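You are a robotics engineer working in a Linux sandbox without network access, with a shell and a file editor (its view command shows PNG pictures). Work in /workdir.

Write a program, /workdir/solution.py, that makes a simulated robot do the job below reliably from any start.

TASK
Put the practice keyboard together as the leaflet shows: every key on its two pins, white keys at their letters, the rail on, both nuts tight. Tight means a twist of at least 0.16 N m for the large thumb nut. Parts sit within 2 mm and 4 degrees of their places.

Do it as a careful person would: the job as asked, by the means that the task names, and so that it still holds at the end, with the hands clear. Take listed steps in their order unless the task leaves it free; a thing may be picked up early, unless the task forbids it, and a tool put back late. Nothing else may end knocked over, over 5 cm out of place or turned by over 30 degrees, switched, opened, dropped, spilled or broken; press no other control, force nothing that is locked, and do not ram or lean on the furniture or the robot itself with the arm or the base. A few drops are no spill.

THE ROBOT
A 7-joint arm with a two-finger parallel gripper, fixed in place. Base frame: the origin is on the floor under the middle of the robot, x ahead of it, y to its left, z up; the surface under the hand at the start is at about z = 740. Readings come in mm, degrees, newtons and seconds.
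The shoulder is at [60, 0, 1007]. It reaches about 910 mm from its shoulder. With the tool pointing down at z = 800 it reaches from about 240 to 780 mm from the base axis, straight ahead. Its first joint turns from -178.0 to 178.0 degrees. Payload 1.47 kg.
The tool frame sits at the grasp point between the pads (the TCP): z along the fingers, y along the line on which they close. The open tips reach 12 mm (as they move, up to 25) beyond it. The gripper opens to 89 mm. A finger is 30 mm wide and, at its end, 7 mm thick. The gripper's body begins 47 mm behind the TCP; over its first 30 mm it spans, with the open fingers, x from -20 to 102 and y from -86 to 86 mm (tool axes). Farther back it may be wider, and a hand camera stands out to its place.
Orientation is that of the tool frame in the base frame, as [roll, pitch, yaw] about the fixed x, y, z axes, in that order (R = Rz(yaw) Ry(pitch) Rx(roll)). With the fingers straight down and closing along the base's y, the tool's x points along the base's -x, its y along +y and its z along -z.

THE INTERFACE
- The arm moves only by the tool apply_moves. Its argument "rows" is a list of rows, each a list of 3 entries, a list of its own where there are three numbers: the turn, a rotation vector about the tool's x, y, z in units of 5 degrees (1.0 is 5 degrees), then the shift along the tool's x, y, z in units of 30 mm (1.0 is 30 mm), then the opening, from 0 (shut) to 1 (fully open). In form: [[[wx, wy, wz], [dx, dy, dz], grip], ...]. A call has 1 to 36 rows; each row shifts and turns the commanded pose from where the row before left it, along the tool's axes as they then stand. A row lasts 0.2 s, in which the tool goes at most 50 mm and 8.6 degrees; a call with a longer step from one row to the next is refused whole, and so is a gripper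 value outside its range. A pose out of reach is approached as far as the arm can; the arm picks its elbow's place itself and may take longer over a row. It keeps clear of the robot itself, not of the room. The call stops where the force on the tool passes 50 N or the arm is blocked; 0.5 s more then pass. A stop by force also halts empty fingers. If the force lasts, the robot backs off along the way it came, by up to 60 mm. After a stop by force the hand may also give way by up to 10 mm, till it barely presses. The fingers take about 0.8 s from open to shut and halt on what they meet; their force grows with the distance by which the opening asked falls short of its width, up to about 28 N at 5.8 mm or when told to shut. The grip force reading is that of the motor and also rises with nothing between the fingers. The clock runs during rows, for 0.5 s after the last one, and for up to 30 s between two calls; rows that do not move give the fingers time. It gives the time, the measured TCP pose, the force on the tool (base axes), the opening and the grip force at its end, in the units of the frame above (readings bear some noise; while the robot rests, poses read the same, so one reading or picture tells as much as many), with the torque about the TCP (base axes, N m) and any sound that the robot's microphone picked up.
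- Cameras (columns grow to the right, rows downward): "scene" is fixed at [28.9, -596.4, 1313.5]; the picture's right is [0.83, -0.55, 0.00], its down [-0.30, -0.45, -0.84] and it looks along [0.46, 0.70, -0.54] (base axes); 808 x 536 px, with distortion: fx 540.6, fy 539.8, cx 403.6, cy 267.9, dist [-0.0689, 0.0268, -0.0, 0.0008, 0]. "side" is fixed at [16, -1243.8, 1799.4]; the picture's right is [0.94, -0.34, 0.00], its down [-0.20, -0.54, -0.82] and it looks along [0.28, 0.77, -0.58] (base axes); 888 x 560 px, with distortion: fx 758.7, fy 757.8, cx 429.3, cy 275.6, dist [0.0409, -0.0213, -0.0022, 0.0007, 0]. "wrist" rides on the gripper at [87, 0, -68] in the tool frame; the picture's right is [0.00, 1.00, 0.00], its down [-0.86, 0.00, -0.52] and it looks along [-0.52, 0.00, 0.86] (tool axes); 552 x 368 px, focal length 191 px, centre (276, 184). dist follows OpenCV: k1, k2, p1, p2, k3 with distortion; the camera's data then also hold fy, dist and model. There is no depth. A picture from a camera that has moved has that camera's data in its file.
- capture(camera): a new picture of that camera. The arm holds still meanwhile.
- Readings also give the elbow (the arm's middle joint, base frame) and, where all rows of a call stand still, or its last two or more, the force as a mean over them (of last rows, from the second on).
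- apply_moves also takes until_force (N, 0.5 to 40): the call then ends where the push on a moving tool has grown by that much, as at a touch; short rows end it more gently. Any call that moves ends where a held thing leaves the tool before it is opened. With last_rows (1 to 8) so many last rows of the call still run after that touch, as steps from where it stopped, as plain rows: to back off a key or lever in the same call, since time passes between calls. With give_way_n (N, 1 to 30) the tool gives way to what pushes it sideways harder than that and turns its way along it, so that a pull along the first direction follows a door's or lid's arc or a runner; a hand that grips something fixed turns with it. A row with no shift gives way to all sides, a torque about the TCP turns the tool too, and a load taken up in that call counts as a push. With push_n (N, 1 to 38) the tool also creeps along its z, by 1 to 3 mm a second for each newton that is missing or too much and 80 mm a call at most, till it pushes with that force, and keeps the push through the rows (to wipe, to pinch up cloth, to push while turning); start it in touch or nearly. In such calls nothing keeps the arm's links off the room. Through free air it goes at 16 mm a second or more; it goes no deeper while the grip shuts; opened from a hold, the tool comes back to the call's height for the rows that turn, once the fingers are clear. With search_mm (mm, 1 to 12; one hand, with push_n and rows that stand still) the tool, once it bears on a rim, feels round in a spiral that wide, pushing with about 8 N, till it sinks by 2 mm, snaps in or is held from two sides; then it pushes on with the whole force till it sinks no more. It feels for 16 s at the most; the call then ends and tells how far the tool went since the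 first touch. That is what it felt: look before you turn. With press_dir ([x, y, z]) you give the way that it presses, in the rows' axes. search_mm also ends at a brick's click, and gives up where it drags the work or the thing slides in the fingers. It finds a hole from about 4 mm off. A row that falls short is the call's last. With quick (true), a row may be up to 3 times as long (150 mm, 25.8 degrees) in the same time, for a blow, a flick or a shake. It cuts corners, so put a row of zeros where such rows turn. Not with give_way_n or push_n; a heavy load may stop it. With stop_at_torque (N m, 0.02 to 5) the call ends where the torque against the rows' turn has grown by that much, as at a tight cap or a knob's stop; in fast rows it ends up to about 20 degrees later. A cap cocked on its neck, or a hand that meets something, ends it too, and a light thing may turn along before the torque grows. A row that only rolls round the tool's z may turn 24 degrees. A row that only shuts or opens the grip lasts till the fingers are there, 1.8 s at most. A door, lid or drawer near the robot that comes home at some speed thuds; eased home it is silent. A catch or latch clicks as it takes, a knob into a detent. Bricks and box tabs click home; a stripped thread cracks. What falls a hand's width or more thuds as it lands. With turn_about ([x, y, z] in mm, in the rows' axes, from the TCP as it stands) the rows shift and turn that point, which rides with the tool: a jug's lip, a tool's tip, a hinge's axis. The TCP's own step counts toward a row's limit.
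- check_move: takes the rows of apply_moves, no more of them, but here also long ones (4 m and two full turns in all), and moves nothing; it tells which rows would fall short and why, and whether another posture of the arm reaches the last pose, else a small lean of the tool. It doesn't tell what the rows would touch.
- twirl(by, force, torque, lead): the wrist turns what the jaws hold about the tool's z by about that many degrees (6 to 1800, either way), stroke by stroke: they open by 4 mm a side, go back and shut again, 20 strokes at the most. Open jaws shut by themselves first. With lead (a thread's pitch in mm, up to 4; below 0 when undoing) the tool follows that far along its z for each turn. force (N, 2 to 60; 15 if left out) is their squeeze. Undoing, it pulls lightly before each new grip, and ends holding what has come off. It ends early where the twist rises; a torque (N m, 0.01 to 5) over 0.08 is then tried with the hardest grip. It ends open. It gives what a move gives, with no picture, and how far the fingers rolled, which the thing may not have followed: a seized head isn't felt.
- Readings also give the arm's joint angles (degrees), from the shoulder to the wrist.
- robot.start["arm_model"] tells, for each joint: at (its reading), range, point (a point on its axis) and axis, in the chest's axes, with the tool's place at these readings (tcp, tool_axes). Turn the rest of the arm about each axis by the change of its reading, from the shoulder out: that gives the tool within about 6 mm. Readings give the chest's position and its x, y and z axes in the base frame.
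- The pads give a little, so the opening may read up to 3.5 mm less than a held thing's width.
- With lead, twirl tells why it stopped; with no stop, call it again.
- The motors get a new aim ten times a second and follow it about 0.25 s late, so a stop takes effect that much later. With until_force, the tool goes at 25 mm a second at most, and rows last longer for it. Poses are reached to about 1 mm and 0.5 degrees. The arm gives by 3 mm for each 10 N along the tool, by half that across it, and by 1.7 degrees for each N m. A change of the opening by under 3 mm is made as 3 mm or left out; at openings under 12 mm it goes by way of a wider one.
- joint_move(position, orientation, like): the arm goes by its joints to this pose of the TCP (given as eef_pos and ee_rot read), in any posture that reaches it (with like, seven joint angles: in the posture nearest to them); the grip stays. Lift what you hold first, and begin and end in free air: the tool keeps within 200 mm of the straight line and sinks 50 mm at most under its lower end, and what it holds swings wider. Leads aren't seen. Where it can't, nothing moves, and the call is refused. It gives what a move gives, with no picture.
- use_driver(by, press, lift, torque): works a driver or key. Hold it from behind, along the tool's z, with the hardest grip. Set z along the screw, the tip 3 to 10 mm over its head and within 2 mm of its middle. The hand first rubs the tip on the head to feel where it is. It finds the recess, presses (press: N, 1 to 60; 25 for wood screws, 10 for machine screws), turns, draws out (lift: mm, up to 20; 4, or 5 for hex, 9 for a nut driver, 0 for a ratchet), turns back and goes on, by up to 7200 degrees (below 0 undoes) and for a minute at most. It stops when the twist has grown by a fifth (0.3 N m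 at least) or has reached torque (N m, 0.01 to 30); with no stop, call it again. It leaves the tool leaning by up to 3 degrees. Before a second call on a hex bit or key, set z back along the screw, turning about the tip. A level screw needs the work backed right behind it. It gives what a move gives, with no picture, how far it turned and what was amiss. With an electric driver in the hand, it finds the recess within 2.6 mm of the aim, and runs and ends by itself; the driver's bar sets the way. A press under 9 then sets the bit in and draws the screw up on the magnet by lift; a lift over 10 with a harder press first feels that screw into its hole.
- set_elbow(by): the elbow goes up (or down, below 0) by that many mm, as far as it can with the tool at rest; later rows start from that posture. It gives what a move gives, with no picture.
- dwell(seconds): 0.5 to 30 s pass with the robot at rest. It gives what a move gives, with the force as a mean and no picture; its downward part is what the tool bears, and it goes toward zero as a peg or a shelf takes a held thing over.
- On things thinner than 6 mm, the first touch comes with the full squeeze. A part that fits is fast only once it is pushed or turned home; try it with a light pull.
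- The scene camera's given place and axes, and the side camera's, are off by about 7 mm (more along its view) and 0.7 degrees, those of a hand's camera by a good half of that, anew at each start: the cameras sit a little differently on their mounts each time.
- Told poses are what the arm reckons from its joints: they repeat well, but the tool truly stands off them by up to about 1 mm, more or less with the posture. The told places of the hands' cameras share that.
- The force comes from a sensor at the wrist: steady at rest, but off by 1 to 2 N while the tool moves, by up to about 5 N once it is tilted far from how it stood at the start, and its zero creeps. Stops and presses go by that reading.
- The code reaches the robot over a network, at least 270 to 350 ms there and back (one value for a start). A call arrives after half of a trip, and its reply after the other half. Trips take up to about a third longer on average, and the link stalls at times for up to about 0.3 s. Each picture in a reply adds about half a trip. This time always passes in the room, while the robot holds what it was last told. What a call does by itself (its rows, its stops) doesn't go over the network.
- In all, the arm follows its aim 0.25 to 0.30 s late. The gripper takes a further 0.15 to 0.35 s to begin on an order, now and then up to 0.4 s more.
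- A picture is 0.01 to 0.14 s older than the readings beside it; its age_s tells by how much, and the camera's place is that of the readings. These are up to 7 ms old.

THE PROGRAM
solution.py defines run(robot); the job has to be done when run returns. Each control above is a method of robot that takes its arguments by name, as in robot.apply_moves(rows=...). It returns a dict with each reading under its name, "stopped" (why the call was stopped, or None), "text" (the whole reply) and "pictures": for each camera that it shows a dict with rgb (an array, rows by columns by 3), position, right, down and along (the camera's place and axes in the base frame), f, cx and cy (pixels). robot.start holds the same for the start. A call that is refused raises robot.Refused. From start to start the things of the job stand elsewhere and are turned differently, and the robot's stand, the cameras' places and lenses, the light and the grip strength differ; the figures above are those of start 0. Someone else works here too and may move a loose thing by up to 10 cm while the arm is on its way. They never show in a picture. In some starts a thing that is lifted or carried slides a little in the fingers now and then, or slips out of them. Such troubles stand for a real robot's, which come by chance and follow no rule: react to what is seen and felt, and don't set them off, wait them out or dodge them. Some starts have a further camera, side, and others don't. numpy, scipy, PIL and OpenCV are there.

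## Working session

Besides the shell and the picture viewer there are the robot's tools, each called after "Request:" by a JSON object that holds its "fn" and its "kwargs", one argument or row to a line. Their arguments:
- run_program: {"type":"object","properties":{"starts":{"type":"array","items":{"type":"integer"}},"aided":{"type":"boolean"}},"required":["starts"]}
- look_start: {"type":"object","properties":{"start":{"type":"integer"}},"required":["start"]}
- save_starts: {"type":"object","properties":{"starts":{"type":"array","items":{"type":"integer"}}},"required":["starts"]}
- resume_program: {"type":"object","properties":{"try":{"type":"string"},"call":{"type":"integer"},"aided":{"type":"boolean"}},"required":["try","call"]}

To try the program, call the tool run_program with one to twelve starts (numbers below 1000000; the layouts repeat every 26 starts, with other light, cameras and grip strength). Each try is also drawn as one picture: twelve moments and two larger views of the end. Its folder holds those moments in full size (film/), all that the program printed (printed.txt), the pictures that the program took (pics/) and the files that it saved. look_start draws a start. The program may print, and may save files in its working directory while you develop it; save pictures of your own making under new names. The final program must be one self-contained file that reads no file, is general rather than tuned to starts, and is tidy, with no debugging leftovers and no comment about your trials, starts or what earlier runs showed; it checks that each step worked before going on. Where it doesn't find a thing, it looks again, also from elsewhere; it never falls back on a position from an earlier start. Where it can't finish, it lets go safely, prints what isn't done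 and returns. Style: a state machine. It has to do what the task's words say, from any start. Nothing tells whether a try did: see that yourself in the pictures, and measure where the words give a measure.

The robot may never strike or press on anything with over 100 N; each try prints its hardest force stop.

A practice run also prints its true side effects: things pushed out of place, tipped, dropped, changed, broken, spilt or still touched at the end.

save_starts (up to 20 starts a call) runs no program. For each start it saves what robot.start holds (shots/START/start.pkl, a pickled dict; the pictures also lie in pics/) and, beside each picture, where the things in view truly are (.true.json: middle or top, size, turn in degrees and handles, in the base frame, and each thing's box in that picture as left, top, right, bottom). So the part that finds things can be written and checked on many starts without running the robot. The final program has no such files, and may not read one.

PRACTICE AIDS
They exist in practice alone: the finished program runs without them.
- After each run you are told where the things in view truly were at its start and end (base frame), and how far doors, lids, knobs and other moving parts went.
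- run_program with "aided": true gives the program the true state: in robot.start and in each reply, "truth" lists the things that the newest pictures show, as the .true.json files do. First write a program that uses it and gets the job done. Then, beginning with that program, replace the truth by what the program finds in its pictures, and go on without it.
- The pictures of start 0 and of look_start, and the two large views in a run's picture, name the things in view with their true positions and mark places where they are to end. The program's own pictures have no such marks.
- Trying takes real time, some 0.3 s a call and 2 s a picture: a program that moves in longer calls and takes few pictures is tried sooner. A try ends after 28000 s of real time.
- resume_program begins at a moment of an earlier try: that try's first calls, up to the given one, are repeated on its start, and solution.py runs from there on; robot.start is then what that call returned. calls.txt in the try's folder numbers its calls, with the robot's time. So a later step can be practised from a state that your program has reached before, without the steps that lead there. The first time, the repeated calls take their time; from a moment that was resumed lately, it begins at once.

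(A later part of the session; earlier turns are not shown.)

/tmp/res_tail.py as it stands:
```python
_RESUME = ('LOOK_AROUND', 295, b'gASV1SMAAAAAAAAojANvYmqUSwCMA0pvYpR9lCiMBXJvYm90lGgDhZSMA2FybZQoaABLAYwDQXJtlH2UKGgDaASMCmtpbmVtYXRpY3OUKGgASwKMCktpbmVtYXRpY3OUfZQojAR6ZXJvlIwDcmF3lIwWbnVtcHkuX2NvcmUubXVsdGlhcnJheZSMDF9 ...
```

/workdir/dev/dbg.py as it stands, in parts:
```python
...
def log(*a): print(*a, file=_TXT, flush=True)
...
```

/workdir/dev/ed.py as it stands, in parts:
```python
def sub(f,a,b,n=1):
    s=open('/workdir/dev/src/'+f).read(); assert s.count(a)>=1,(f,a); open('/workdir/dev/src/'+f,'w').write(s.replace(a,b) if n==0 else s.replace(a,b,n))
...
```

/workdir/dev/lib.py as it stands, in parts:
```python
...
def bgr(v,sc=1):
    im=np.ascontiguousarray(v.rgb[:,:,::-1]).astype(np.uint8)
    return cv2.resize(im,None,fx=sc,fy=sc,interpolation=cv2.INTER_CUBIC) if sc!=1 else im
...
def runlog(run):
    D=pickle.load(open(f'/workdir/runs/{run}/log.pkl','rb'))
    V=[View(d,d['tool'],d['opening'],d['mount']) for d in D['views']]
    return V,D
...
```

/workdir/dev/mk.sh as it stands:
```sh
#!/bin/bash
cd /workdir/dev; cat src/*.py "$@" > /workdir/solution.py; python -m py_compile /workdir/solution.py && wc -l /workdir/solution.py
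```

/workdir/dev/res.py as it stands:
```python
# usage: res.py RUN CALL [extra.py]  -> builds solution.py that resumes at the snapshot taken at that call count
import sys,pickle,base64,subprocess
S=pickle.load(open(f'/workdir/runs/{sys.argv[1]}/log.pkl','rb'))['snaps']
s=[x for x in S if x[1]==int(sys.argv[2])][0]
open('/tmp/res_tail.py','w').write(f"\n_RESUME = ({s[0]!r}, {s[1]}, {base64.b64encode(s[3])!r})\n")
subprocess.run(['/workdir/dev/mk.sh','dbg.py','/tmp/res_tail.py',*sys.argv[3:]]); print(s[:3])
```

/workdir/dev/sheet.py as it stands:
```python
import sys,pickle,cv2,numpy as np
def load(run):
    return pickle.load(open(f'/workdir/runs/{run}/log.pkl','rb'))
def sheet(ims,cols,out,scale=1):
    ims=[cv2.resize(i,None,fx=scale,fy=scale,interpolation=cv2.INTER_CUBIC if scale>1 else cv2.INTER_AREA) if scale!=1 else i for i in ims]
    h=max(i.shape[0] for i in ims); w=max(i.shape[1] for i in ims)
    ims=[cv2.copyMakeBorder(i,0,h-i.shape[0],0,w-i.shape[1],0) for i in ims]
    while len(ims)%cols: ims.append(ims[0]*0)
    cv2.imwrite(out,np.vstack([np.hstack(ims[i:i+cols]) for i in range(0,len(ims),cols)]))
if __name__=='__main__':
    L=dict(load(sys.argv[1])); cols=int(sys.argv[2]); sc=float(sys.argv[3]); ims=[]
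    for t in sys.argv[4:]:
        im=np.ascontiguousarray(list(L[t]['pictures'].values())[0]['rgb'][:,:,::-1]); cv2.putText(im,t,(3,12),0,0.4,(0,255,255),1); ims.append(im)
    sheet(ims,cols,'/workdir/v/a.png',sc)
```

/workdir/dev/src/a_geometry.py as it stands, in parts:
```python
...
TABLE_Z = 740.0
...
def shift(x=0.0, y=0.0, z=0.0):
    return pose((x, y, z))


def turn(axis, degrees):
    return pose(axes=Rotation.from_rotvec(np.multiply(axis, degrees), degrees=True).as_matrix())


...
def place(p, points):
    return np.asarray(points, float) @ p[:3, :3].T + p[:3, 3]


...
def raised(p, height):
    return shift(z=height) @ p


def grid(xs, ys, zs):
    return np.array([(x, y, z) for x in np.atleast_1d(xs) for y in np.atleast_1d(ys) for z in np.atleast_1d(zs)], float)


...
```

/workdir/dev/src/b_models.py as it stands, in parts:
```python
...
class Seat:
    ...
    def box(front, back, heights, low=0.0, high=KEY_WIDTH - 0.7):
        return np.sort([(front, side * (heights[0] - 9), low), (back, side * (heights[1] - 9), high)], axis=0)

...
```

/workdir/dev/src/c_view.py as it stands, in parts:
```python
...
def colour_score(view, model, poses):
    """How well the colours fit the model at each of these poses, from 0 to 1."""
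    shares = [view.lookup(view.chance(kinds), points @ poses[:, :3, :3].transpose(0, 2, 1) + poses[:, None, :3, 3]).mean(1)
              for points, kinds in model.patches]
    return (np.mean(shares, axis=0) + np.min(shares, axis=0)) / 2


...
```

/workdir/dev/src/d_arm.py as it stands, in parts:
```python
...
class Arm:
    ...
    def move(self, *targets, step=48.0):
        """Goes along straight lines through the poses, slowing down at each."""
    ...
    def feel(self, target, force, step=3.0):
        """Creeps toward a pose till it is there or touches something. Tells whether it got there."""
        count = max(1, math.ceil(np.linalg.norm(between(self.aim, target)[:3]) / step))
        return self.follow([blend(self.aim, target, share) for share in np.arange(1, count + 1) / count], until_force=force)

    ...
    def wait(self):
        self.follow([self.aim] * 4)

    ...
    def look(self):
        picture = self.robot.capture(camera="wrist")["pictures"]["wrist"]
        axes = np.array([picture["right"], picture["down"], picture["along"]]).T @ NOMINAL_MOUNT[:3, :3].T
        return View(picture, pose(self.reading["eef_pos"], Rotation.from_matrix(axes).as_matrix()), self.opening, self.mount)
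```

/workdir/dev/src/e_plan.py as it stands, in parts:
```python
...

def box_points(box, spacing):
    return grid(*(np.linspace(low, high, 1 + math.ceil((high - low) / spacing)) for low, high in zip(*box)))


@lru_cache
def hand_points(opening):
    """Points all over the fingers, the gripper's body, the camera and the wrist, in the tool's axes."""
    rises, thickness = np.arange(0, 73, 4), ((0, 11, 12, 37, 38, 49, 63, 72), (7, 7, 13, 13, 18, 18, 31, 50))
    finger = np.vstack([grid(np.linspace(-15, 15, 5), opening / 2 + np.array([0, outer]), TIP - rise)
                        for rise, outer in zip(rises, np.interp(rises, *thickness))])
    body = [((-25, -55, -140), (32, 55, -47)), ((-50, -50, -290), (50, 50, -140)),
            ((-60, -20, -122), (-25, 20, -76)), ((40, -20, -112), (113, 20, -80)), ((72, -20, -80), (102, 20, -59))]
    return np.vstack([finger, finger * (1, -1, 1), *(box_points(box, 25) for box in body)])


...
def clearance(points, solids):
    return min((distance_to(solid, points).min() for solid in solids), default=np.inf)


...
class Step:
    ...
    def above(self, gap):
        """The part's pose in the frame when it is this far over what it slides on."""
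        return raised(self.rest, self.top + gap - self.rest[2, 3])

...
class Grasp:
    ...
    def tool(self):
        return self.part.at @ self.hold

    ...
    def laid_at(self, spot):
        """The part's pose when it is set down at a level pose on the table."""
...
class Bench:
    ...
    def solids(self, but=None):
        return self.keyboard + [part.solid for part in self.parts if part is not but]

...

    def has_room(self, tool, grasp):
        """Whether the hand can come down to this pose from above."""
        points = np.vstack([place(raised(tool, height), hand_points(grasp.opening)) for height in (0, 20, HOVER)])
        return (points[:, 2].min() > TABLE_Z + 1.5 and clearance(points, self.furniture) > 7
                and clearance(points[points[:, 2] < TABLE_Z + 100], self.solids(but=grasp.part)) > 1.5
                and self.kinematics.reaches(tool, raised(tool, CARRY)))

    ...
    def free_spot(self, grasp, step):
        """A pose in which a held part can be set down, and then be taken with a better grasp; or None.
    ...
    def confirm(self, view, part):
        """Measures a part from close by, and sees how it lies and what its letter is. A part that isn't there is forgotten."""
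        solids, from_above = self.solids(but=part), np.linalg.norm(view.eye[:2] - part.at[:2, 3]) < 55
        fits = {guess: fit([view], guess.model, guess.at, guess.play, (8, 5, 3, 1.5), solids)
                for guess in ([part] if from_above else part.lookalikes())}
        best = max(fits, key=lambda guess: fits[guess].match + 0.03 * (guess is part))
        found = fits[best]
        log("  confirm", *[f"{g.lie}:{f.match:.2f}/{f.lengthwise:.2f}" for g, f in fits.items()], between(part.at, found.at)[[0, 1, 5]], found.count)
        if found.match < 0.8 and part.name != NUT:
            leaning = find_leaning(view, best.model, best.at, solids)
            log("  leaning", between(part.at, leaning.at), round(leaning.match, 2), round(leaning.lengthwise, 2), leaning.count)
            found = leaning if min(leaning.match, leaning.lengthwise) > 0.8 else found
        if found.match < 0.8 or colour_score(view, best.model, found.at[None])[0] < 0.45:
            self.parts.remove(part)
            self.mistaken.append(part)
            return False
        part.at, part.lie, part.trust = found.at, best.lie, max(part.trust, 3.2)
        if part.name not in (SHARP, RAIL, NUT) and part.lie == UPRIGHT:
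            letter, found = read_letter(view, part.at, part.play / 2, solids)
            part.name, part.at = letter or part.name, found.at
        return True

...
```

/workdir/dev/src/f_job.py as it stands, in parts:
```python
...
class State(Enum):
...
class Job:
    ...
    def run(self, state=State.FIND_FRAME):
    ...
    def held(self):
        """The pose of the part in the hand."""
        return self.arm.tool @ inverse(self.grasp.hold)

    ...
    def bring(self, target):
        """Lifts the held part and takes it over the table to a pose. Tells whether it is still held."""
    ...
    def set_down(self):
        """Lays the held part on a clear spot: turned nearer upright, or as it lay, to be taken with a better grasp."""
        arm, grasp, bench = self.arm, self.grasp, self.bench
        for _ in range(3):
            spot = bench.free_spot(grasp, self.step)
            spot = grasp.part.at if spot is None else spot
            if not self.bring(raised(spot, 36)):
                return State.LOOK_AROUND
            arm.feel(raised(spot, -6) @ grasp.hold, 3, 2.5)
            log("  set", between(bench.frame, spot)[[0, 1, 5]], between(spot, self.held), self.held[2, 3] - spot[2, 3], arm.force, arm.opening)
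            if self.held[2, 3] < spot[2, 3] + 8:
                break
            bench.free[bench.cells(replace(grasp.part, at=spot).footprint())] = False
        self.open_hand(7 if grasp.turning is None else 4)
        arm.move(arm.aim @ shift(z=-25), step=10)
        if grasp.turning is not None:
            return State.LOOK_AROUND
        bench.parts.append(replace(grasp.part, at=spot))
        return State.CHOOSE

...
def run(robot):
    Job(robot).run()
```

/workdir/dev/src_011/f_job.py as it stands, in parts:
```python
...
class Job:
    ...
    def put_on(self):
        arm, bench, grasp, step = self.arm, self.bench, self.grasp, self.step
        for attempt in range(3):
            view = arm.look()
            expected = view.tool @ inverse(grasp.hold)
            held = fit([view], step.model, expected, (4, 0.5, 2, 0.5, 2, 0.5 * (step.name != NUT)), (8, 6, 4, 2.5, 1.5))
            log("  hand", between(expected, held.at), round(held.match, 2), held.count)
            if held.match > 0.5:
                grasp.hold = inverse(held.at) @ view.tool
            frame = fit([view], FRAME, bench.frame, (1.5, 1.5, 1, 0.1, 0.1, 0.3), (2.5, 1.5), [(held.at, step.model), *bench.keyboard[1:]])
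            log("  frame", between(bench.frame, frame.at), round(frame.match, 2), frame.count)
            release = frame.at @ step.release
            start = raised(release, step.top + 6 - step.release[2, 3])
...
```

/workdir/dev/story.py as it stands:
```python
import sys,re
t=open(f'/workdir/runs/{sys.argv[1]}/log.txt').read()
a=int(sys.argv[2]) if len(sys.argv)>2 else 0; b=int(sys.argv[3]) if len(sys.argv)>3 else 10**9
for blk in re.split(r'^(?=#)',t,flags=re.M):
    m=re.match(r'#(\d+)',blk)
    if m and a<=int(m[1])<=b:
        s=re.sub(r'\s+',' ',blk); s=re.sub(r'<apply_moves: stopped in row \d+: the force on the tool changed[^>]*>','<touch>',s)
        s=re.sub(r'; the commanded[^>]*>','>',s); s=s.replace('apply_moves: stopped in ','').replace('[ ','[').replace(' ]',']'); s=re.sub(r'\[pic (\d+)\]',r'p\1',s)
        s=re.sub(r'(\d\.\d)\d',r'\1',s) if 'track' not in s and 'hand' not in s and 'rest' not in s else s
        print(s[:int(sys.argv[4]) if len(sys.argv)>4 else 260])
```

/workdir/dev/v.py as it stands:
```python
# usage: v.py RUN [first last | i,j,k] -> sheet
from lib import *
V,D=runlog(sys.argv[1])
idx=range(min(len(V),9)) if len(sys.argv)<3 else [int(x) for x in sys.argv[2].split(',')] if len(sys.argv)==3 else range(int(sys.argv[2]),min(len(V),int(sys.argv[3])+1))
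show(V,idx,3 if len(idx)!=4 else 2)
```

View /workdir/v/a.png

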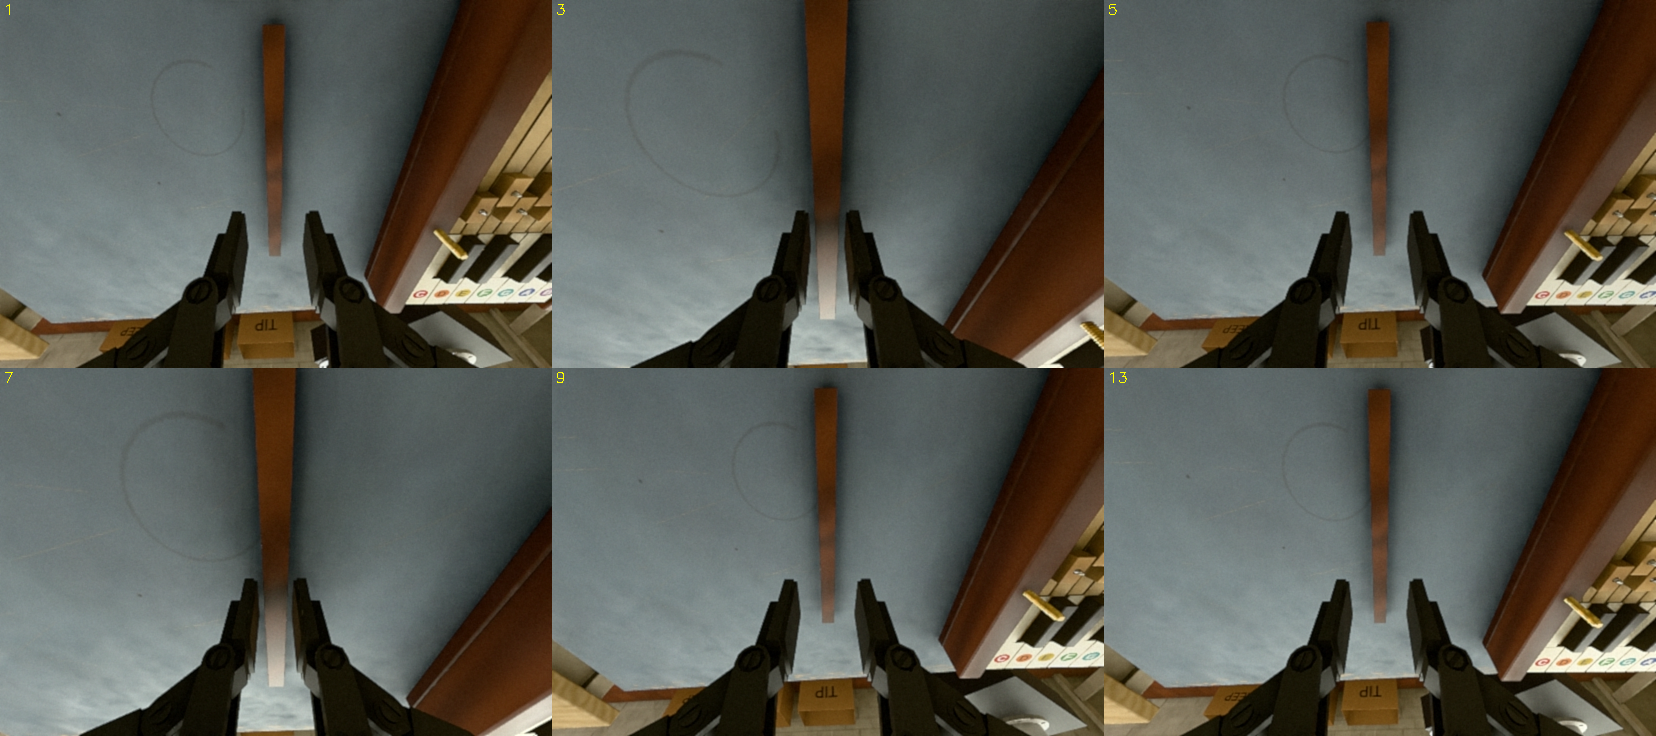

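```bash
cd /workdir/dev; cat > x2.py <<'E'


def experiment(job):
    arm, grasp, bench = job.arm, job.grasp, job.bench
    spot0 = bench.frame @ shift(20, 250)
    for roll in (0, 30, 45, 50, 55, 60, -50):
        grasp.turning = turn(X, roll)
        spot = grasp.laid_at(spot0)
        job.bring(raised(spot, 30)); arm.wait(); f0, t0 = arm.force, np.array(arm.reading['torque'])
        arm.feel(raised(spot, -9) @ grasp.hold, 3, 1.0); arm.wait()
        z = job.held[2, 3] - TABLE_Z
        arm.move(raised(arm.aim, -1.0)); arm.wait()
        f, t = arm.force - f0, np.array(arm.reading['torque']) - t0
        log(roll, 'origin z', round(z, 1), 'edge expected', round(7 * abs(math.sin(math.radians(roll))), 1), 'f', f, 'lever', np.cross(f, t) / (f @ f) * 1000 @ bench.frame[:3, :3], 'tool z', arm.tool[:3, 2] @ bench.frame[:3, :3])
        arm.look()
        if roll in (55, -50):
            cv2.imwrite(f'scene{roll}.png', job.robot.capture(camera='scene')['pictures']['scene']['rgb'][:, :, ::-1])
E
python res.py 021_start4 311 x2.py
```

```text
1579 /workdir/solution.py
('SET_DOWN', 311, 600.4)
```

Request:
{"fn": "resume_program", "kwargs": {
  "try": "021_start4",
  "call": 311,
  "aided": true
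}}

```text
start 4: the program ran to its end; ended at 729 s after 51 calls; force stops 0; side effects: octave rail is still touched; picture: runs/022_start4/film.png
truly, at the start (base frame, mm): key frame middle [323.0, 414.0, 779.0], turned -49.0 degrees; white c key middle [467.0, 181.0, 753.0], turned -46.0 degrees; black key middle [129.0, 529.0, 755.0], turned -43.0 degrees; white d key middle [-12.0, 702.0, 753.0], turned -35.0 degrees; black key middle [678.0, 97.0, 755.0], turned -50.0 degrees; white e key middle [77.0, 616.0, 753.0], turned -42.0 degrees; white f key middle [585.0, 148.0, 753.0], turned -39.0 degrees; black key middle [449.0, 320.0, 755.0], turned -42.0 degrees; white g key middle [175.0, 506.0, 753.0], turned -47.0 degrees; black key middle [551.0, 186.0, 755.0], turned -47.0 degrees; white a key middle [419.0, 219.0, 753.0], turned -42.0 degrees; black key middle [26.0, 629.0, 755.0], turned -47.0 degrees; white b key middle [87.0, 555.0, 753.0], turned -44.0 degrees; key stop rail middle [220.0, 702.0, 747.0], turned -45.0 degrees; large thumb nut middle [577.0, 388.0, 746.0], turned 123.0 degrees; large thumb nut middle [651.0, 354.0, 746.0], turned -140.0 degrees
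truly, at the end (base frame, mm): key frame middle [323.0, 414.0, 779.0], turned -49.0 degrees; white c key middle [279.0, 469.0, 781.0], turned -49.0 degrees; black key middle [323.0, 457.0, 783.0], turned -49.0 degrees; white d key middle [294.0, 451.0, 781.0], turned -49.0 degrees; black key middle [385.0, 385.0, 783.0], turned -49.0 degrees; white e key middle [310.0, 434.0, 781.0], turned -49.0 degrees; white f key middle [325.0, 416.0, 781.0], turned -49.0 degrees; black key middle [304.0, 479.0, 783.0], turned -49.0 degrees; white g key middle [340.0, 398.0, 781.0], turned -49.0 degrees; black key middle [350.0, 426.0, 783.0], turned -49.0 degrees; white a key middle [356.0, 380.0, 781.0], turned -49.0 degrees; black key middle [367.0, 406.0, 783.0], turned -49.0 degrees; white b key middle [371.0, 362.0, 781.0], turned -49.0 degrees; key stop rail middle [173.0, 605.0, 797.0], turned -139.0 degrees; large thumb nut middle [577.0, 388.0, 746.0], turned 123.0 degrees; large thumb nut middle [651.0, 354.0, 746.0], turned -140.0 degrees
```

```bash
cd /workdir/dev; R=$(ls ../runs | tail -1); grep origin ../runs/$R/log.txt; python v.py $R 0,2,3,4,5,6
```

```text
0 origin z 0.2 edge expected 0.0 f [-0.3  0.5  2.9] lever [ 12.25 -15.38   2.63] tool z [ 0. -0. -1.]
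30 origin z 3.5 edge expected 3.5 f [-0.5 -0.1  2.7] lever [13.43  3.82  1.85] tool z [ 0.    0.5  -0.87]
45 origin z 4.8 edge expected 4.9 f [-0.1 -0.1  3.3] lever [ 2.26 -1.59  0.09] tool z [ 0.    0.71 -0.7 ]
50 origin z 5.3 edge expected 5.4 f [-0.2 -0.7  2.9] lever [-7.62 24.58  1.79] tool z [-0.    0.77 -0.64]
55 origin z 11.9 edge expected 5.7 f [-0.8  1.2  2.4] lever [   6.06 -100.84   59.69] tool z [-0.    0.81 -0.58]
60 origin z 26.1 edge expected 6.1 f [-1.1  0.7  1.4] lever [ -1.45 -69.08  61.2 ] tool z [ 0.    0.86 -0.5 ]
-50 origin z 52.1 edge expected 5.4 f [-0.1 -0.3  0.3] lever [ 13.98 113.    73.68] tool z [ 0.02 -0.55 -0.83]
```

```bash
cd /workdir/dev; tail -12 ../runs/022_start4/log.txt | cut -c1-200; python -c "
import cv2,glob
from sheet import sheet
ims=[cv2.imread(f) for f in ['/workdir/runs/022_start4/scene55.png','/workdir/runs/022_start4/scene-50.png']]
sheet(ims,2,'/workdir/v/a.png')"
```

```text
   [pic 3]
  brought True 14.1 [-0.5 -0.3  0.5] [ 20.22 247.69  39.38]
    <apply_moves: stopped in row 31: the force on the tool changed by as much as was asked; the commanded pose now lies on the r>
55 origin z 11.9 edge expected 5.7 f [-0.8  1.2  2.4] lever [   6.06 -100.84   59.69] tool z [-0.    0.81 -0.58]
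   [pic 4]
  brought True 14.1 [-0.6 -0.1  0.5] [ 20.38 248.29  42.91]
    <apply_moves: stopped in row 21: the force on the tool changed by as much as was asked; the commanded pose now lies on the r>
60 origin z 26.1 edge expected 6.1 f [-1.1  0.7  1.4] lever [ -1.45 -69.08  61.2 ] tool z [ 0.    0.86 -0.5 ]
   [pic 5]
  brought False 14.1 [-0.8 -0.4  0. ] [ 20.76 246.92  80.29]
-50 origin z 52.1 edge expected 5.4 f [-0.1 -0.3  0.3] lever [ 13.98 113.    73.68] tool z [ 0.02 -0.55 -0.83]
   [pic 6]
```

View /workdir/v/a.png

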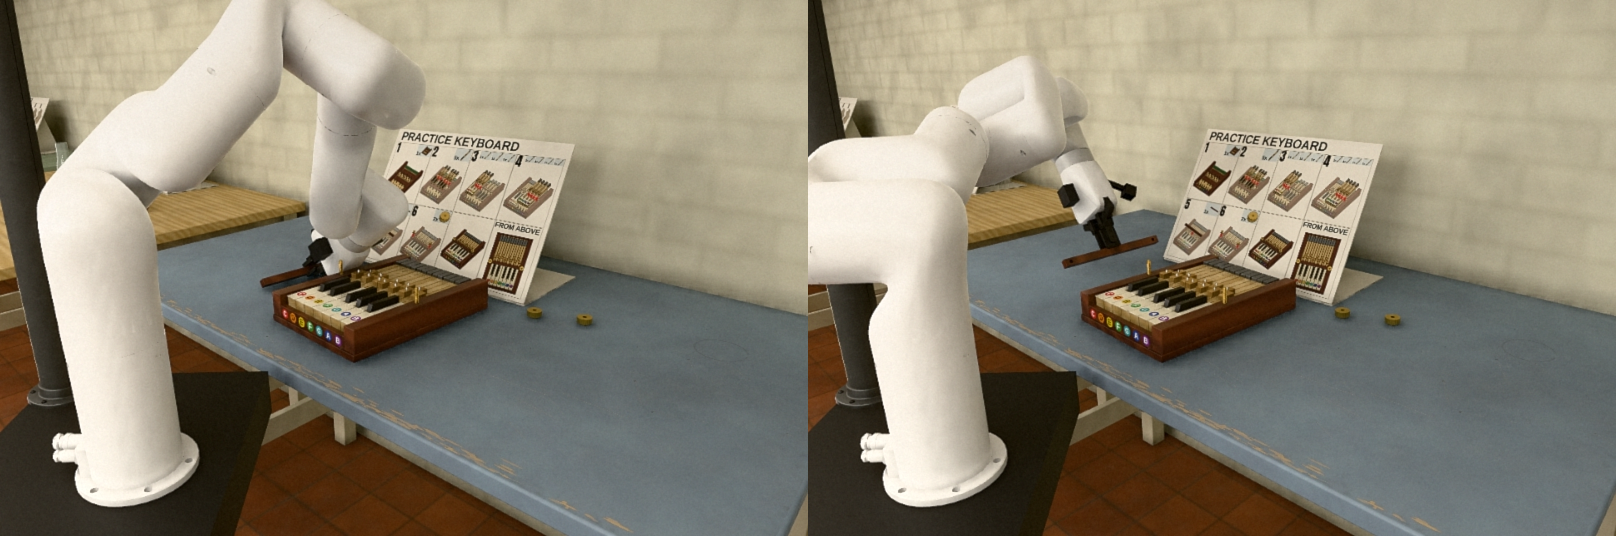

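```bash
cd /workdir/dev; cat > /tmp/e.py <<'E'
import sys; sys.path.insert(0,'/workdir/dev')
from ed import *
sub('e_plan.py','''def box_points(box, spacing):
    return grid(*(np.linspace(low, high, 1 + math.ceil((high - low) / spacing)) for low, high in zip(*box)))
''','''def box_points(box, spacing):
    """Points all over the faces of a box."""
    points = grid(*(np.linspace(low, high, 1 + math.ceil((high - low) / spacing)) for low, high in zip(*box)))
    return points[((points == box[0]) | (points == box[1])).any(1)]
''')
sub('e_plan.py','*(box_points(box, 25) for box in body)','*(box_points(box, 10) for box in body)')
sub('e_plan.py','''def has_room(self, tool, grasp):
        """Whether the hand can come down to this pose from above."""''','''def has_room(self, tool, grasp, margin=1.5):
        """Whether the hand can come down to this pose from above."""''')
sub('e_plan.py','self.solids(but=grasp.part)) > 1.5','self.solids(but=grasp.part)) > margin')
sub('e_plan.py','''                    and clearance(place(laid.at, points), solids) > margin and self.has_room(laid.at @ grasp.hold, grasp) \\
''','''                    and clearance(place(laid.at, points), solids) > margin \\
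                    and self.has_room(laid.at @ grasp.hold, grasp, margin / 2 - 1.5) \\
''')
sub('e_plan.py','''if found.match < 0.8 or colour_score(view, best.model, found.at[None])[0] < 0.45:''','''if found.match < max(0.8, 1.25 - colour_score(view, best.model, found.at[None])[0]):''')
sub('f_job.py','''        for _ in range(3):
            spot = bench.free_spot(grasp, self.step)
            spot''','''        for attempt in range(3):
            spot = bench.free_spot(grasp, self.step) if attempt < 2 else None
            spot''')
E
python /tmp/e.py; python -c "
from lib import *
print(len(hand_points(20)))"; time python pl.py 1 | cut -c1-200
```

```text
2000
0  30s rail:[r10] {rTr: 3, rT: 7, Tr: 4, T: 11, TT: 2}
1  26s black:[r2] nut:[r2] {rT: 13, T: 13, TT: 2}
2  41s D:[r9] rail:[r21] nut:[r2] nut:[r2] {rTr: 1, rT: 11, T: 11, Tr: 3, TT: 2}
3  26s D:[r7] rail:[r15] {rT: 10, T: 17, TT: 2}
4  31s D:[r2] rail:[r3] {rTr: 2, rT: 10, Tr: 4, T: 11, TT: 2}
5  56s black:[r5] nut:[r3] nut~2:[NONE] nut:[r5] nut~2:[NONE] {rTr: 7, Tr: 4, rT: 3, T: 10, TT: 1, N: 2, TTr: 1}
6  14s nut:[r2] {rT: 7, T: 17, TT: 2}
7  43s D:[r21] rail:[r1] {rT: 11, T: 15, TT: 2}
8  20s D:[r2] {rT: 6, T: 20, TT: 2}
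9  21s rail:[r5] nut:[r4] nut~2:[NONE] {rTr: 4, Tr: 6, rT: 4, T: 9, TT: 2, N: 1}
10  24s rail:[r5] nut:[r5] nut~2:[NONE] {rT: 9, rTr: 1, T: 15, TT: 2, N: 1}
11  33s D:[r7] rail:[r7] nut:[r2] {rTr: 4, Tr: 1, rT: 8, T: 14, TT: 2}
12  22s black:[r2] D:[r12] rail:[r5] {rT: 12, T: 14, TT: 2}
13  19s  {rTr: 2, rT: 5, Tr: 2, T: 17, TT: 2}
14  20s  {rT: 11, Tr: 1, T: 14, TT: 2}
15  26s black:[r9] nut:[r2] {rTr: 4, Tr: 1, rT: 9, T: 13, TT: 2}
16  11s D:[r2] {rT: 6, T: 20, TT: 2}
17  15s D:[r21] {rT: 10, T: 16, TT: 2}
18 (no leaflet) 15s rail:[r2] {rT: 11, T: 15, TT: 2}
19  31s nut:[r5] nut~2:[NONE] {rTr: 1, rT: 8, Tr: 1, T: 14, TT: 2, N: 1}
20  32s rail:[r8] {rT: 8, Tr: 2, T: 15, rTr: 2, TT: 2}
21  20s  {rTr: 1, T: 14, rT: 6, Tr: 4, TT: 2}
22 (no leaflet) 51s black:[r21] nut:[r2] nut:[r2] {Tr: 5, rTr: 4, rT: 6, T: 12, TT: 2}
23 (no leaflet) 49s black:[r7] D:[r5] rail:[r21] nut:[r3] {rT: 9, T: 16, TT: 2}
24  24s D:[r7] rail:[r8] {rTr: 1, rT: 8, Tr: 5, T: 10, TT: 2}
25 (no leaflet) 17s nut:[r5] nut~2:[NONE] {rT: 8, T: 17, rTr: 1, TT: 2, N: 1}
real	6m6.992s
user	10m55.074s
sys	0m0.656s
```

```bash
cd /workdir/dev; cat > x1.py <<'E'


def experiment(job):
    global MOST_GRASPS
    MOST_GRASPS = job.spent[State.CHOOSE] + 9
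    job.todo = job.todo[:1]
    job.run(State[_RESUME[0]])
E
python res.py 017_start4 295 x1.py
```

```text
1572 /workdir/solution.py
('LOOK_AROUND', 295, 577.1)
```

Request:
{"fn": "resume_program", "kwargs": {
  "try": "017_start4",
  "call": 295,
  "aided": true
}}

```text
start 4: the program ran to its end; ended at 655 s after 41 calls; force stops 0; side effects: none; picture: runs/023_start4/film.png
truly, at the start (base frame, mm): key frame middle [323.0, 414.0, 779.0], turned -49.0 degrees; white c key middle [467.0, 181.0, 753.0], turned -46.0 degrees; black key middle [129.0, 529.0, 755.0], turned -43.0 degrees; white d key middle [-12.0, 702.0, 753.0], turned -35.0 degrees; black key middle [678.0, 97.0, 755.0], turned -50.0 degrees; white e key middle [77.0, 616.0, 753.0], turned -42.0 degrees; white f key middle [585.0, 148.0, 753.0], turned -39.0 degrees; black key middle [449.0, 320.0, 755.0], turned -42.0 degrees; white g key middle [175.0, 506.0, 753.0], turned -47.0 degrees; black key middle [551.0, 186.0, 755.0], turned -47.0 degrees; white a key middle [419.0, 219.0, 753.0], turned -42.0 degrees; black key middle [26.0, 629.0, 755.0], turned -47.0 degrees; white b key middle [87.0, 555.0, 753.0], turned -44.0 degrees; key stop rail middle [220.0, 702.0, 747.0], turned -45.0 degrees; large thumb nut middle [577.0, 388.0, 746.0], turned 123.0 degrees; large thumb nut middle [651.0, 354.0, 746.0], turned -140.0 degrees
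truly, at the end (base frame, mm): key frame middle [323.0, 414.0, 779.0], turned -49.0 degrees; white c key middle [279.0, 469.0, 781.0], turned -49.0 degrees; black key middle [323.0, 457.0, 783.0], turned -49.0 degrees; white d key middle [294.0, 451.0, 781.0], turned -49.0 degrees; black key middle [385.0, 385.0, 783.0], turned -49.0 degrees; white e key middle [310.0, 434.0, 781.0], turned -49.0 degrees; white f key middle [325.0, 416.0, 781.0], turned -49.0 degrees; black key middle [304.0, 479.0, 783.0], turned -49.0 degrees; white g key middle [340.0, 398.0, 781.0], turned -49.0 degrees; black key middle [350.0, 426.0, 783.0], turned -49.0 degrees; white a key middle [356.0, 380.0, 781.0], turned -49.0 degrees; black key middle [367.0, 406.0, 783.0], turned -49.0 degrees; white b key middle [371.0, 362.0, 781.0], turned -49.0 degrees; key stop rail middle [315.0, 408.0, 798.0], turned -49.0 degrees; large thumb nut middle [577.0, 388.0, 746.0], turned 123.0 degrees; large thumb nut middle [651.0, 354.0, 746.0], turned -140.0 degrees
```

```bash
cd /workdir/dev; R=$(ls ../runs | tail -1); python story.py $R 0 9999 230 | head -24; python story.py 017_start1 370 385 200; python res.py 017_start1 378 x1.py
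```

```text
#295 577s LOOK_AROUND rail p0 nut[175, -185, -41]3.3 nut[209, -259, -41]3.3 rail[21, 229, -1]2.4 
#299 582s CHOOSE rail grasp 0.0 0 [0. 0. -31.4 0. 0. 0.] [21.3 229.3 -1.1] 
#299 582s APPROACH rail p1 confirm 0:0.7/0.3 1:1.0/1.0 [-0.3 0.5 0.1] 70 
#302 587s CHOOSE rail grasp 0.5 1 [0. 0. -36.2 0. 0. 0.] [20.9 229.9 -1.0] 
#302 587s APPROACH rail p2 confirm 1:1.0/1.0 0:0.7/0.3 [-0.0 0.1 0.] 70 
#306 592s PICK rail down True [-0.72 0.53 -0. -0.1 0.1 -0.11] 21.3 p3 track [0.22 -0.43 0.02] 1.0 1.0 63 grip 14.1 21.0 [-0.6 0.2 0.5] 
#311 600s SET_DOWN rail brought True 14.1 [-0.7 -0.1 0.1] [20.1 299.6 45.7] set [20. 300. 0.1] [0.4 -3.9 -2.1 -0.1 0.0 0.0] -4.42599638545707 [-0.5 -0.3 1.6] 14.1 
#315 613s LOOK_AROUND rail p4 nut[175, -185, -41]3.3 nut[209, -259, -41]3.3 rail[21, 287, 0]3.1 
#319 620s CHOOSE rail grasp 0.0 0 [0. 0. -31.4 0. 0. 0.] [21.0 286.5 -0.] 
#319 620s APPROACH rail p5 confirm 0:0.9/1.0 1:0.9/0.5 [-1.4 1.0 0.] 93 
#322 625s PICK rail down True [-0.38 -0.2 0.6 -0.1 0.2 -0.05] 22.4 p6 track [0.3 -1.04 -0.03] 0.87 0.62 76 grip 14.8 21.1 [-0.8 -0.3 0.3] 
#327 634s CARRY rail brought True 14.8 [-0.8 0. -0.1] [-11.7 -0. 86.9] 
#328 640s ALIGN rail p7 hand [0.38 -0.02 0.47 0.05 -0.56 -0.17] 0.69 0.86 53 frame [0.65 0.09 0.94 0.16 0.12 0.02] 0.88 0.78 1145 
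#329 640s PUT_ON rail over [-0.2 -0.1 27.7 -0.0 -0.3 -0.0] insert [-1.0 0.3 -0.1 0.2 -0.0 -0.0] [-0.9 -0.3 0.] [0.0, -0.1, 0.0] 14.8 
#332 647s CHECK rail p8 frame [-0.14 0.06 0.97 0.09 0.03 0.01] 0.87 0.86 1239 rest [-0.49 -0.53 2.52 0.01 -2.14 0.04] [0.73 -0.03 2.51] 0.78 0.69 60 
#335 651s CHOOSE 
#335 651s RETREAT 
#371 739s PICK rail down True [-0.58 0.41 -0.07 -0.02 -0.1 0.01] 22.2 p93 track [-0.5 -0.3 0.07] 0.96 1.0 53 grip 15.6 27.6 [0.7 0. 3.] 
#376 746s SET_DOWN rail <row 5: the held thing left the tool> brought False 0.0 [0.4 0.1 0.3] [244.4 177.5 89.2] 
#378 749s LOOK_AROUND rail p94 nut[277, -312, 42]3.3 nut[183, -208, 42]3.3 rail[256, 167, 81]2.6 
#382 756s CHOOSE rail grasp False [-12.4 -5.2 -35.6 -11.7 29.8 3.1] [255.6 166.6 81.1] 
#382 756s APPROACH rail p95 track [0.1 -0.67 -0.] 0.54 0.38 43 
#385 764s LOOK_AROUND rail p96 nut[277, -312, 42]3.3 nut[183, -208, 42]3.3 
1572 /workdir/solution.py
('LOOK_AROUND', 378, 749.0)
```

```bash
cd /workdir/dev; python story.py 017_start4 270 293 150 | cut -c1-150; python -c "
from lib import *
A,_=runlog('017_start4'); B,_=runlog('023_start4'); C,_=runlog('022_start4')
ims=[bgr(v,2)[0:560,340:760] for v in (A[69],A[70],B[2],B[5],B[6],B[7])]
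ims=[np.clip(255*(im/255.)**.7,0,255).astype(np.uint8) for im in ims]
s=cv2.imread('/workdir/runs/022_start4/scene-50.png')[200:305,240:365]
ims.append(cv2.resize(s,(420,353),interpolation=cv2.INTER_CUBIC)); ims[-1]=cv2.copyMakeBorder(ims[-1],0,207,0,0,0)
s=cv2.imread('/workdir/runs/022_start4/scene55.png')[230:310,245:340]
ims.append(cv2.resize(s,(420,353),interpolation=cv2.INTER_CUBIC)); ims[-1]=cv2.copyMakeBorder(ims[-1],0,207,0,0,0)
sheet(ims,4,'/workdir/v/a.png')"
```

```text
#272 532s CHOOSE rail grasp False [-64.4 0. -30.6 0. 10. 0.] [110.1 284.6 94.1] 
#272 532s APPROACH rail p67 track [0.04 -0.57 0.05] 0.91 0.69 63 
#276 540s PICK rail down True [0.31 0.4 -0.84 0.09 -0.1 0.05] 21.7 p68 track [-0.11 0.32 0.01] 0.93 0.85 55 grip 15.2 20.7 [-0.6 -0.2 0.3] 
#281 548s SET_DOWN rail brought True 14.8 [-0.6 0. 0.] [20.4 179.7 15.1] <touch> set [0.3 0.5 0.1 0. 0.1 -0.0] [-0.9 0. 0.4] 
#284 560s CHOOSE rail grasp True [0. 0. -31.4 0. 0. 0.] [20. 180. 0.] 
#284 560s APPROACH rail p69 track [0.74 0.42 -0.12] 0.96 0.88 90 
#288 566s PICK rail down True [0.22 0.37 -0.3 -0. -0.2 -0.07] 22.0 p70 track [-0.23 -0.11 0.01] 0.94 0.9 82 grip 14.8 21.0 [-0.6 -0.2 0.4] 
#293 574s CARRY rail <row 5: the held thing left the tool> brought False 0.0 [-0.5 0.1 -0.2] [20.1 180.2 90.4] 
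```

View /workdir/v/a.png

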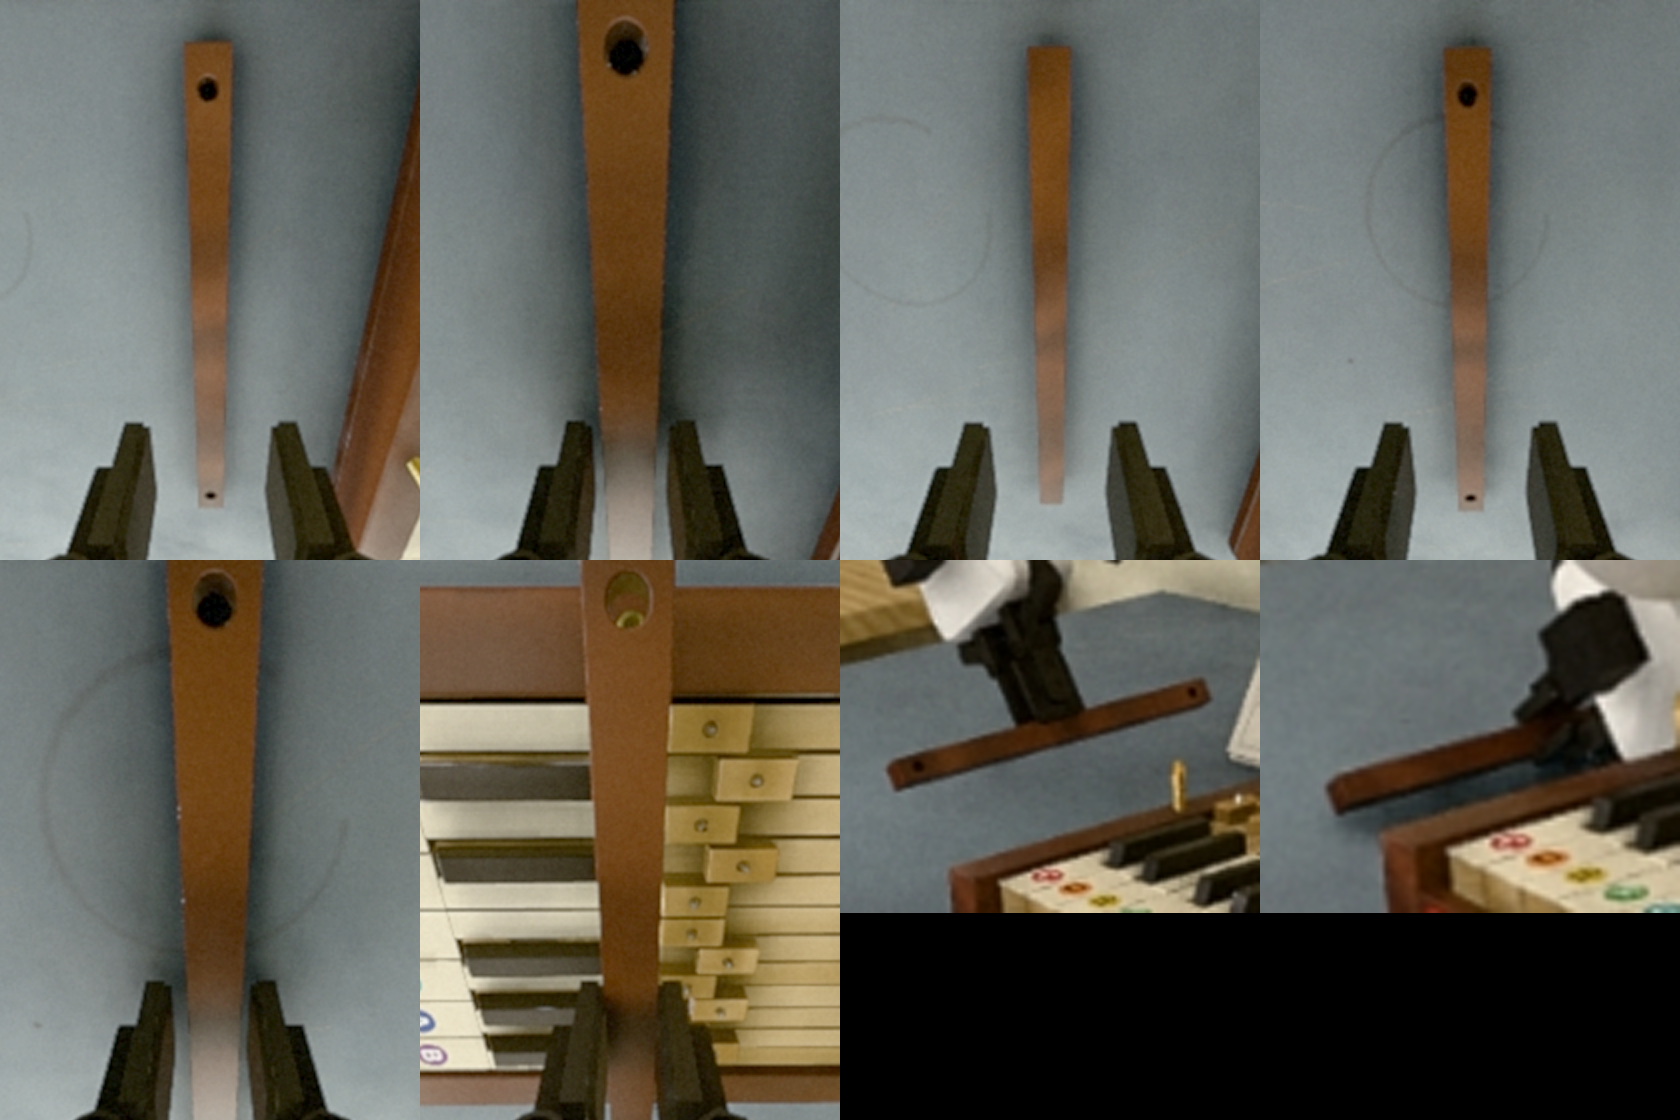

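```bash
cd /workdir/dev; grep -h -A1 "ALIGN rail" -A3 ../runs/01[67]*/log.txt | grep hand; python -c "
from lib import *
A,_=runlog('017_start4'); B,_=runlog('023_start4')
ims=[bgr(v,8)[0:480,1960:2460] for v in (A[68],A[70],B[6],B[7])]+[bgr(v,8)[120:600,1960:2460] for v in (A[67],A[69],B[5],B[8])]
ims=[np.clip(255*(im/255.)**.7,0,255).astype(np.uint8) for im in ims]
sheet(ims,4,'/workdir/v/a.png')"
```

```text
  hand [-0.18 -0.01  0.91 -0.06 -0.27 -0.17] 0.69 0.9 54
  hand [ 0.23  0.41  0.69 -0.09 -0.55 -0.05] 0.52 0.76 41
  hand [ 0.12  0.29  1.14 -0.05 -0.84 -0.01] 0.6 0.76 48
  hand [ 0.12 -0.22 -0.41  0.07  0.4  -0.27] 0.67 0.81 53
  hand [ 0.09  0.09 -0.14 -0.02 -0.01 -0.06] 0.8 0.9 64
  hand [ 0.12  0.21 -0.08 -0.02 -0.21 -0.05] 0.72 0.71 53
  hand [ 0.37  0.11 -0.48 -0.03  0.56 -0.17] 0.74 0.95 58
  hand [-0.16  0.14  0.21 -0.04 -0.03  0.23] 0.66 0.81 52
  hand [ 0.1   0.06  0.03 -0.01  0.02 -0.14] 0.76 0.9 61
  hand [ 0.3   0.14 -0.21 -0.01  0.23  0.28] 0.75 0.92 63
  hand [ 0.    0.23 -0.04 -0.01 -0.02 -0.15] 0.76 0.96 64
```

View /workdir/v/a.png

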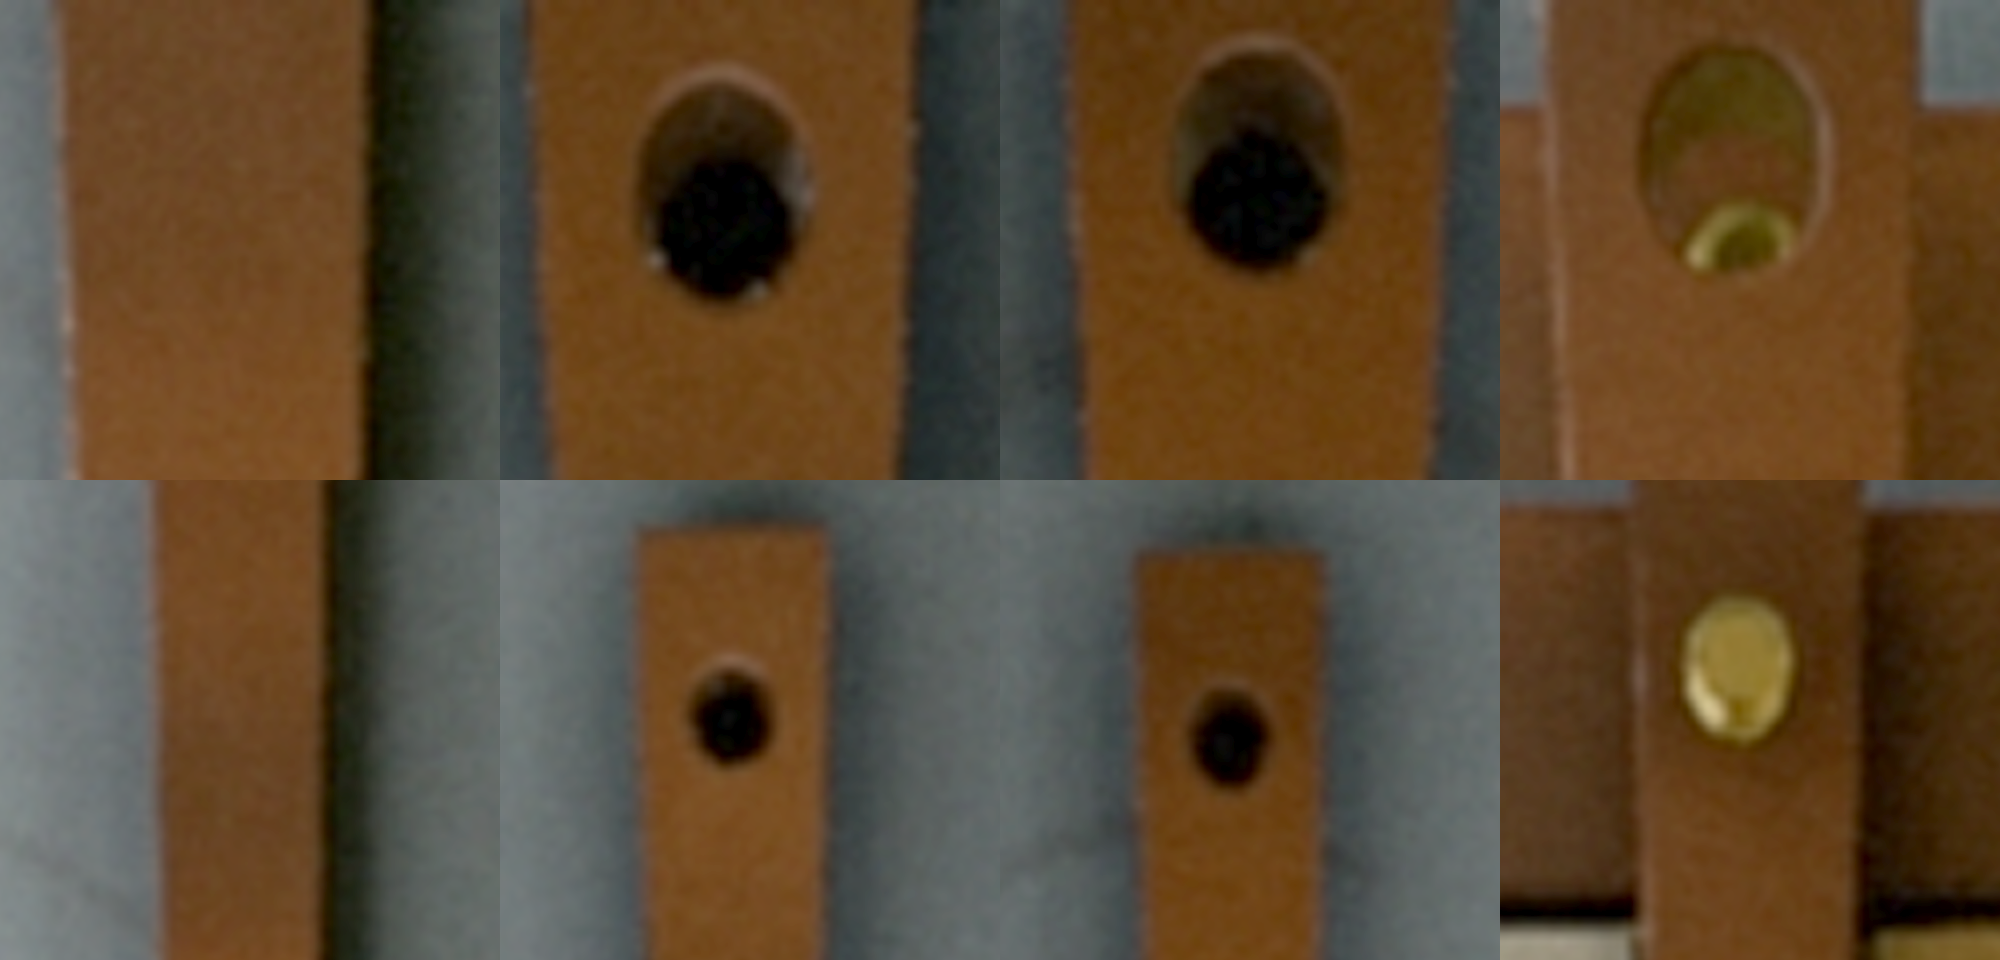

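Request:
{"fn": "resume_program", "kwargs": {
  "try": "017_start1",
  "call": 378,
  "aided": true
}}

```text
start 1: the program ran to its end; ended at 827 s after 41 calls; force stops 1, the hardest at 50 N; side effects: none; picture: runs/024_start1/film.png
truly, at the start (base frame, mm): key frame middle [310.0, -287.0, 779.0], turned -133.0 degrees; white c key middle [123.0, -464.0, 753.0], turned -133.0 degrees; black key middle [449.0, -148.0, 755.0], turned -135.0 degrees; white d key middle [719.0, -32.0, 753.0], turned -160.0 degrees; black key middle [139.0, -716.0, 755.0], turned -140.0 degrees; white e key middle [523.0, -52.0, 753.0], turned -130.0 degrees; white f key middle [117.0, -615.0, 753.0], turned -135.0 degrees; black key middle [201.0, -390.0, 755.0], turned -140.0 degrees; white g key middle [451.0, -211.0, 753.0], turned -134.0 degrees; black key middle [129.0, -541.0, 755.0], turned -130.0 degrees; white a key middle [174.0, -440.0, 753.0], turned -138.0 degrees; black key middle [610.0, -58.0, 755.0], turned -137.0 degrees; white b key middle [481.0, -110.0, 753.0], turned -136.0 degrees; key stop rail middle [610.0, -317.0, 747.0], turned 47.0 degrees; large thumb nut middle [305.0, -563.0, 746.0], turned -11.0 degrees; large thumb nut middle [304.0, -703.0, 746.0], turned -76.0 degrees
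truly, at the end (base frame, mm): key frame middle [309.0, -285.0, 779.0], turned -132.0 degrees; white c key middle [358.0, -235.0, 781.0], turned -132.0 degrees; black key middle [352.0, -280.0, 783.0], turned -133.0 degrees; white d key middle [343.0, -252.0, 781.0], turned -132.0 degrees; black key middle [306.0, -330.0, 783.0], turned -132.0 degrees; white e key middle [327.0, -269.0, 781.0], turned -132.0 degrees; white f key middle [311.0, -287.0, 781.0], turned -132.0 degrees; black key middle [371.0, -259.0, 783.0], turned -132.0 degrees; white g key middle [295.0, -304.0, 781.0], turned -132.0 degrees; black key middle [288.0, -350.0, 783.0], turned -132.0 degrees; white a key middle [279.0, -322.0, 781.0], turned -132.0 degrees; black key middle [324.0, -310.0, 783.0], turned -132.0 degrees; white b key middle [264.0, -339.0, 781.0], turned -132.0 degrees; key stop rail middle [301.0, -277.0, 798.0], turned 48.0 degrees; large thumb nut middle [305.0, -563.0, 746.0], turned -11.0 degrees; large thumb nut middle [304.0, -703.0, 746.0], turned -76.0 degrees
```

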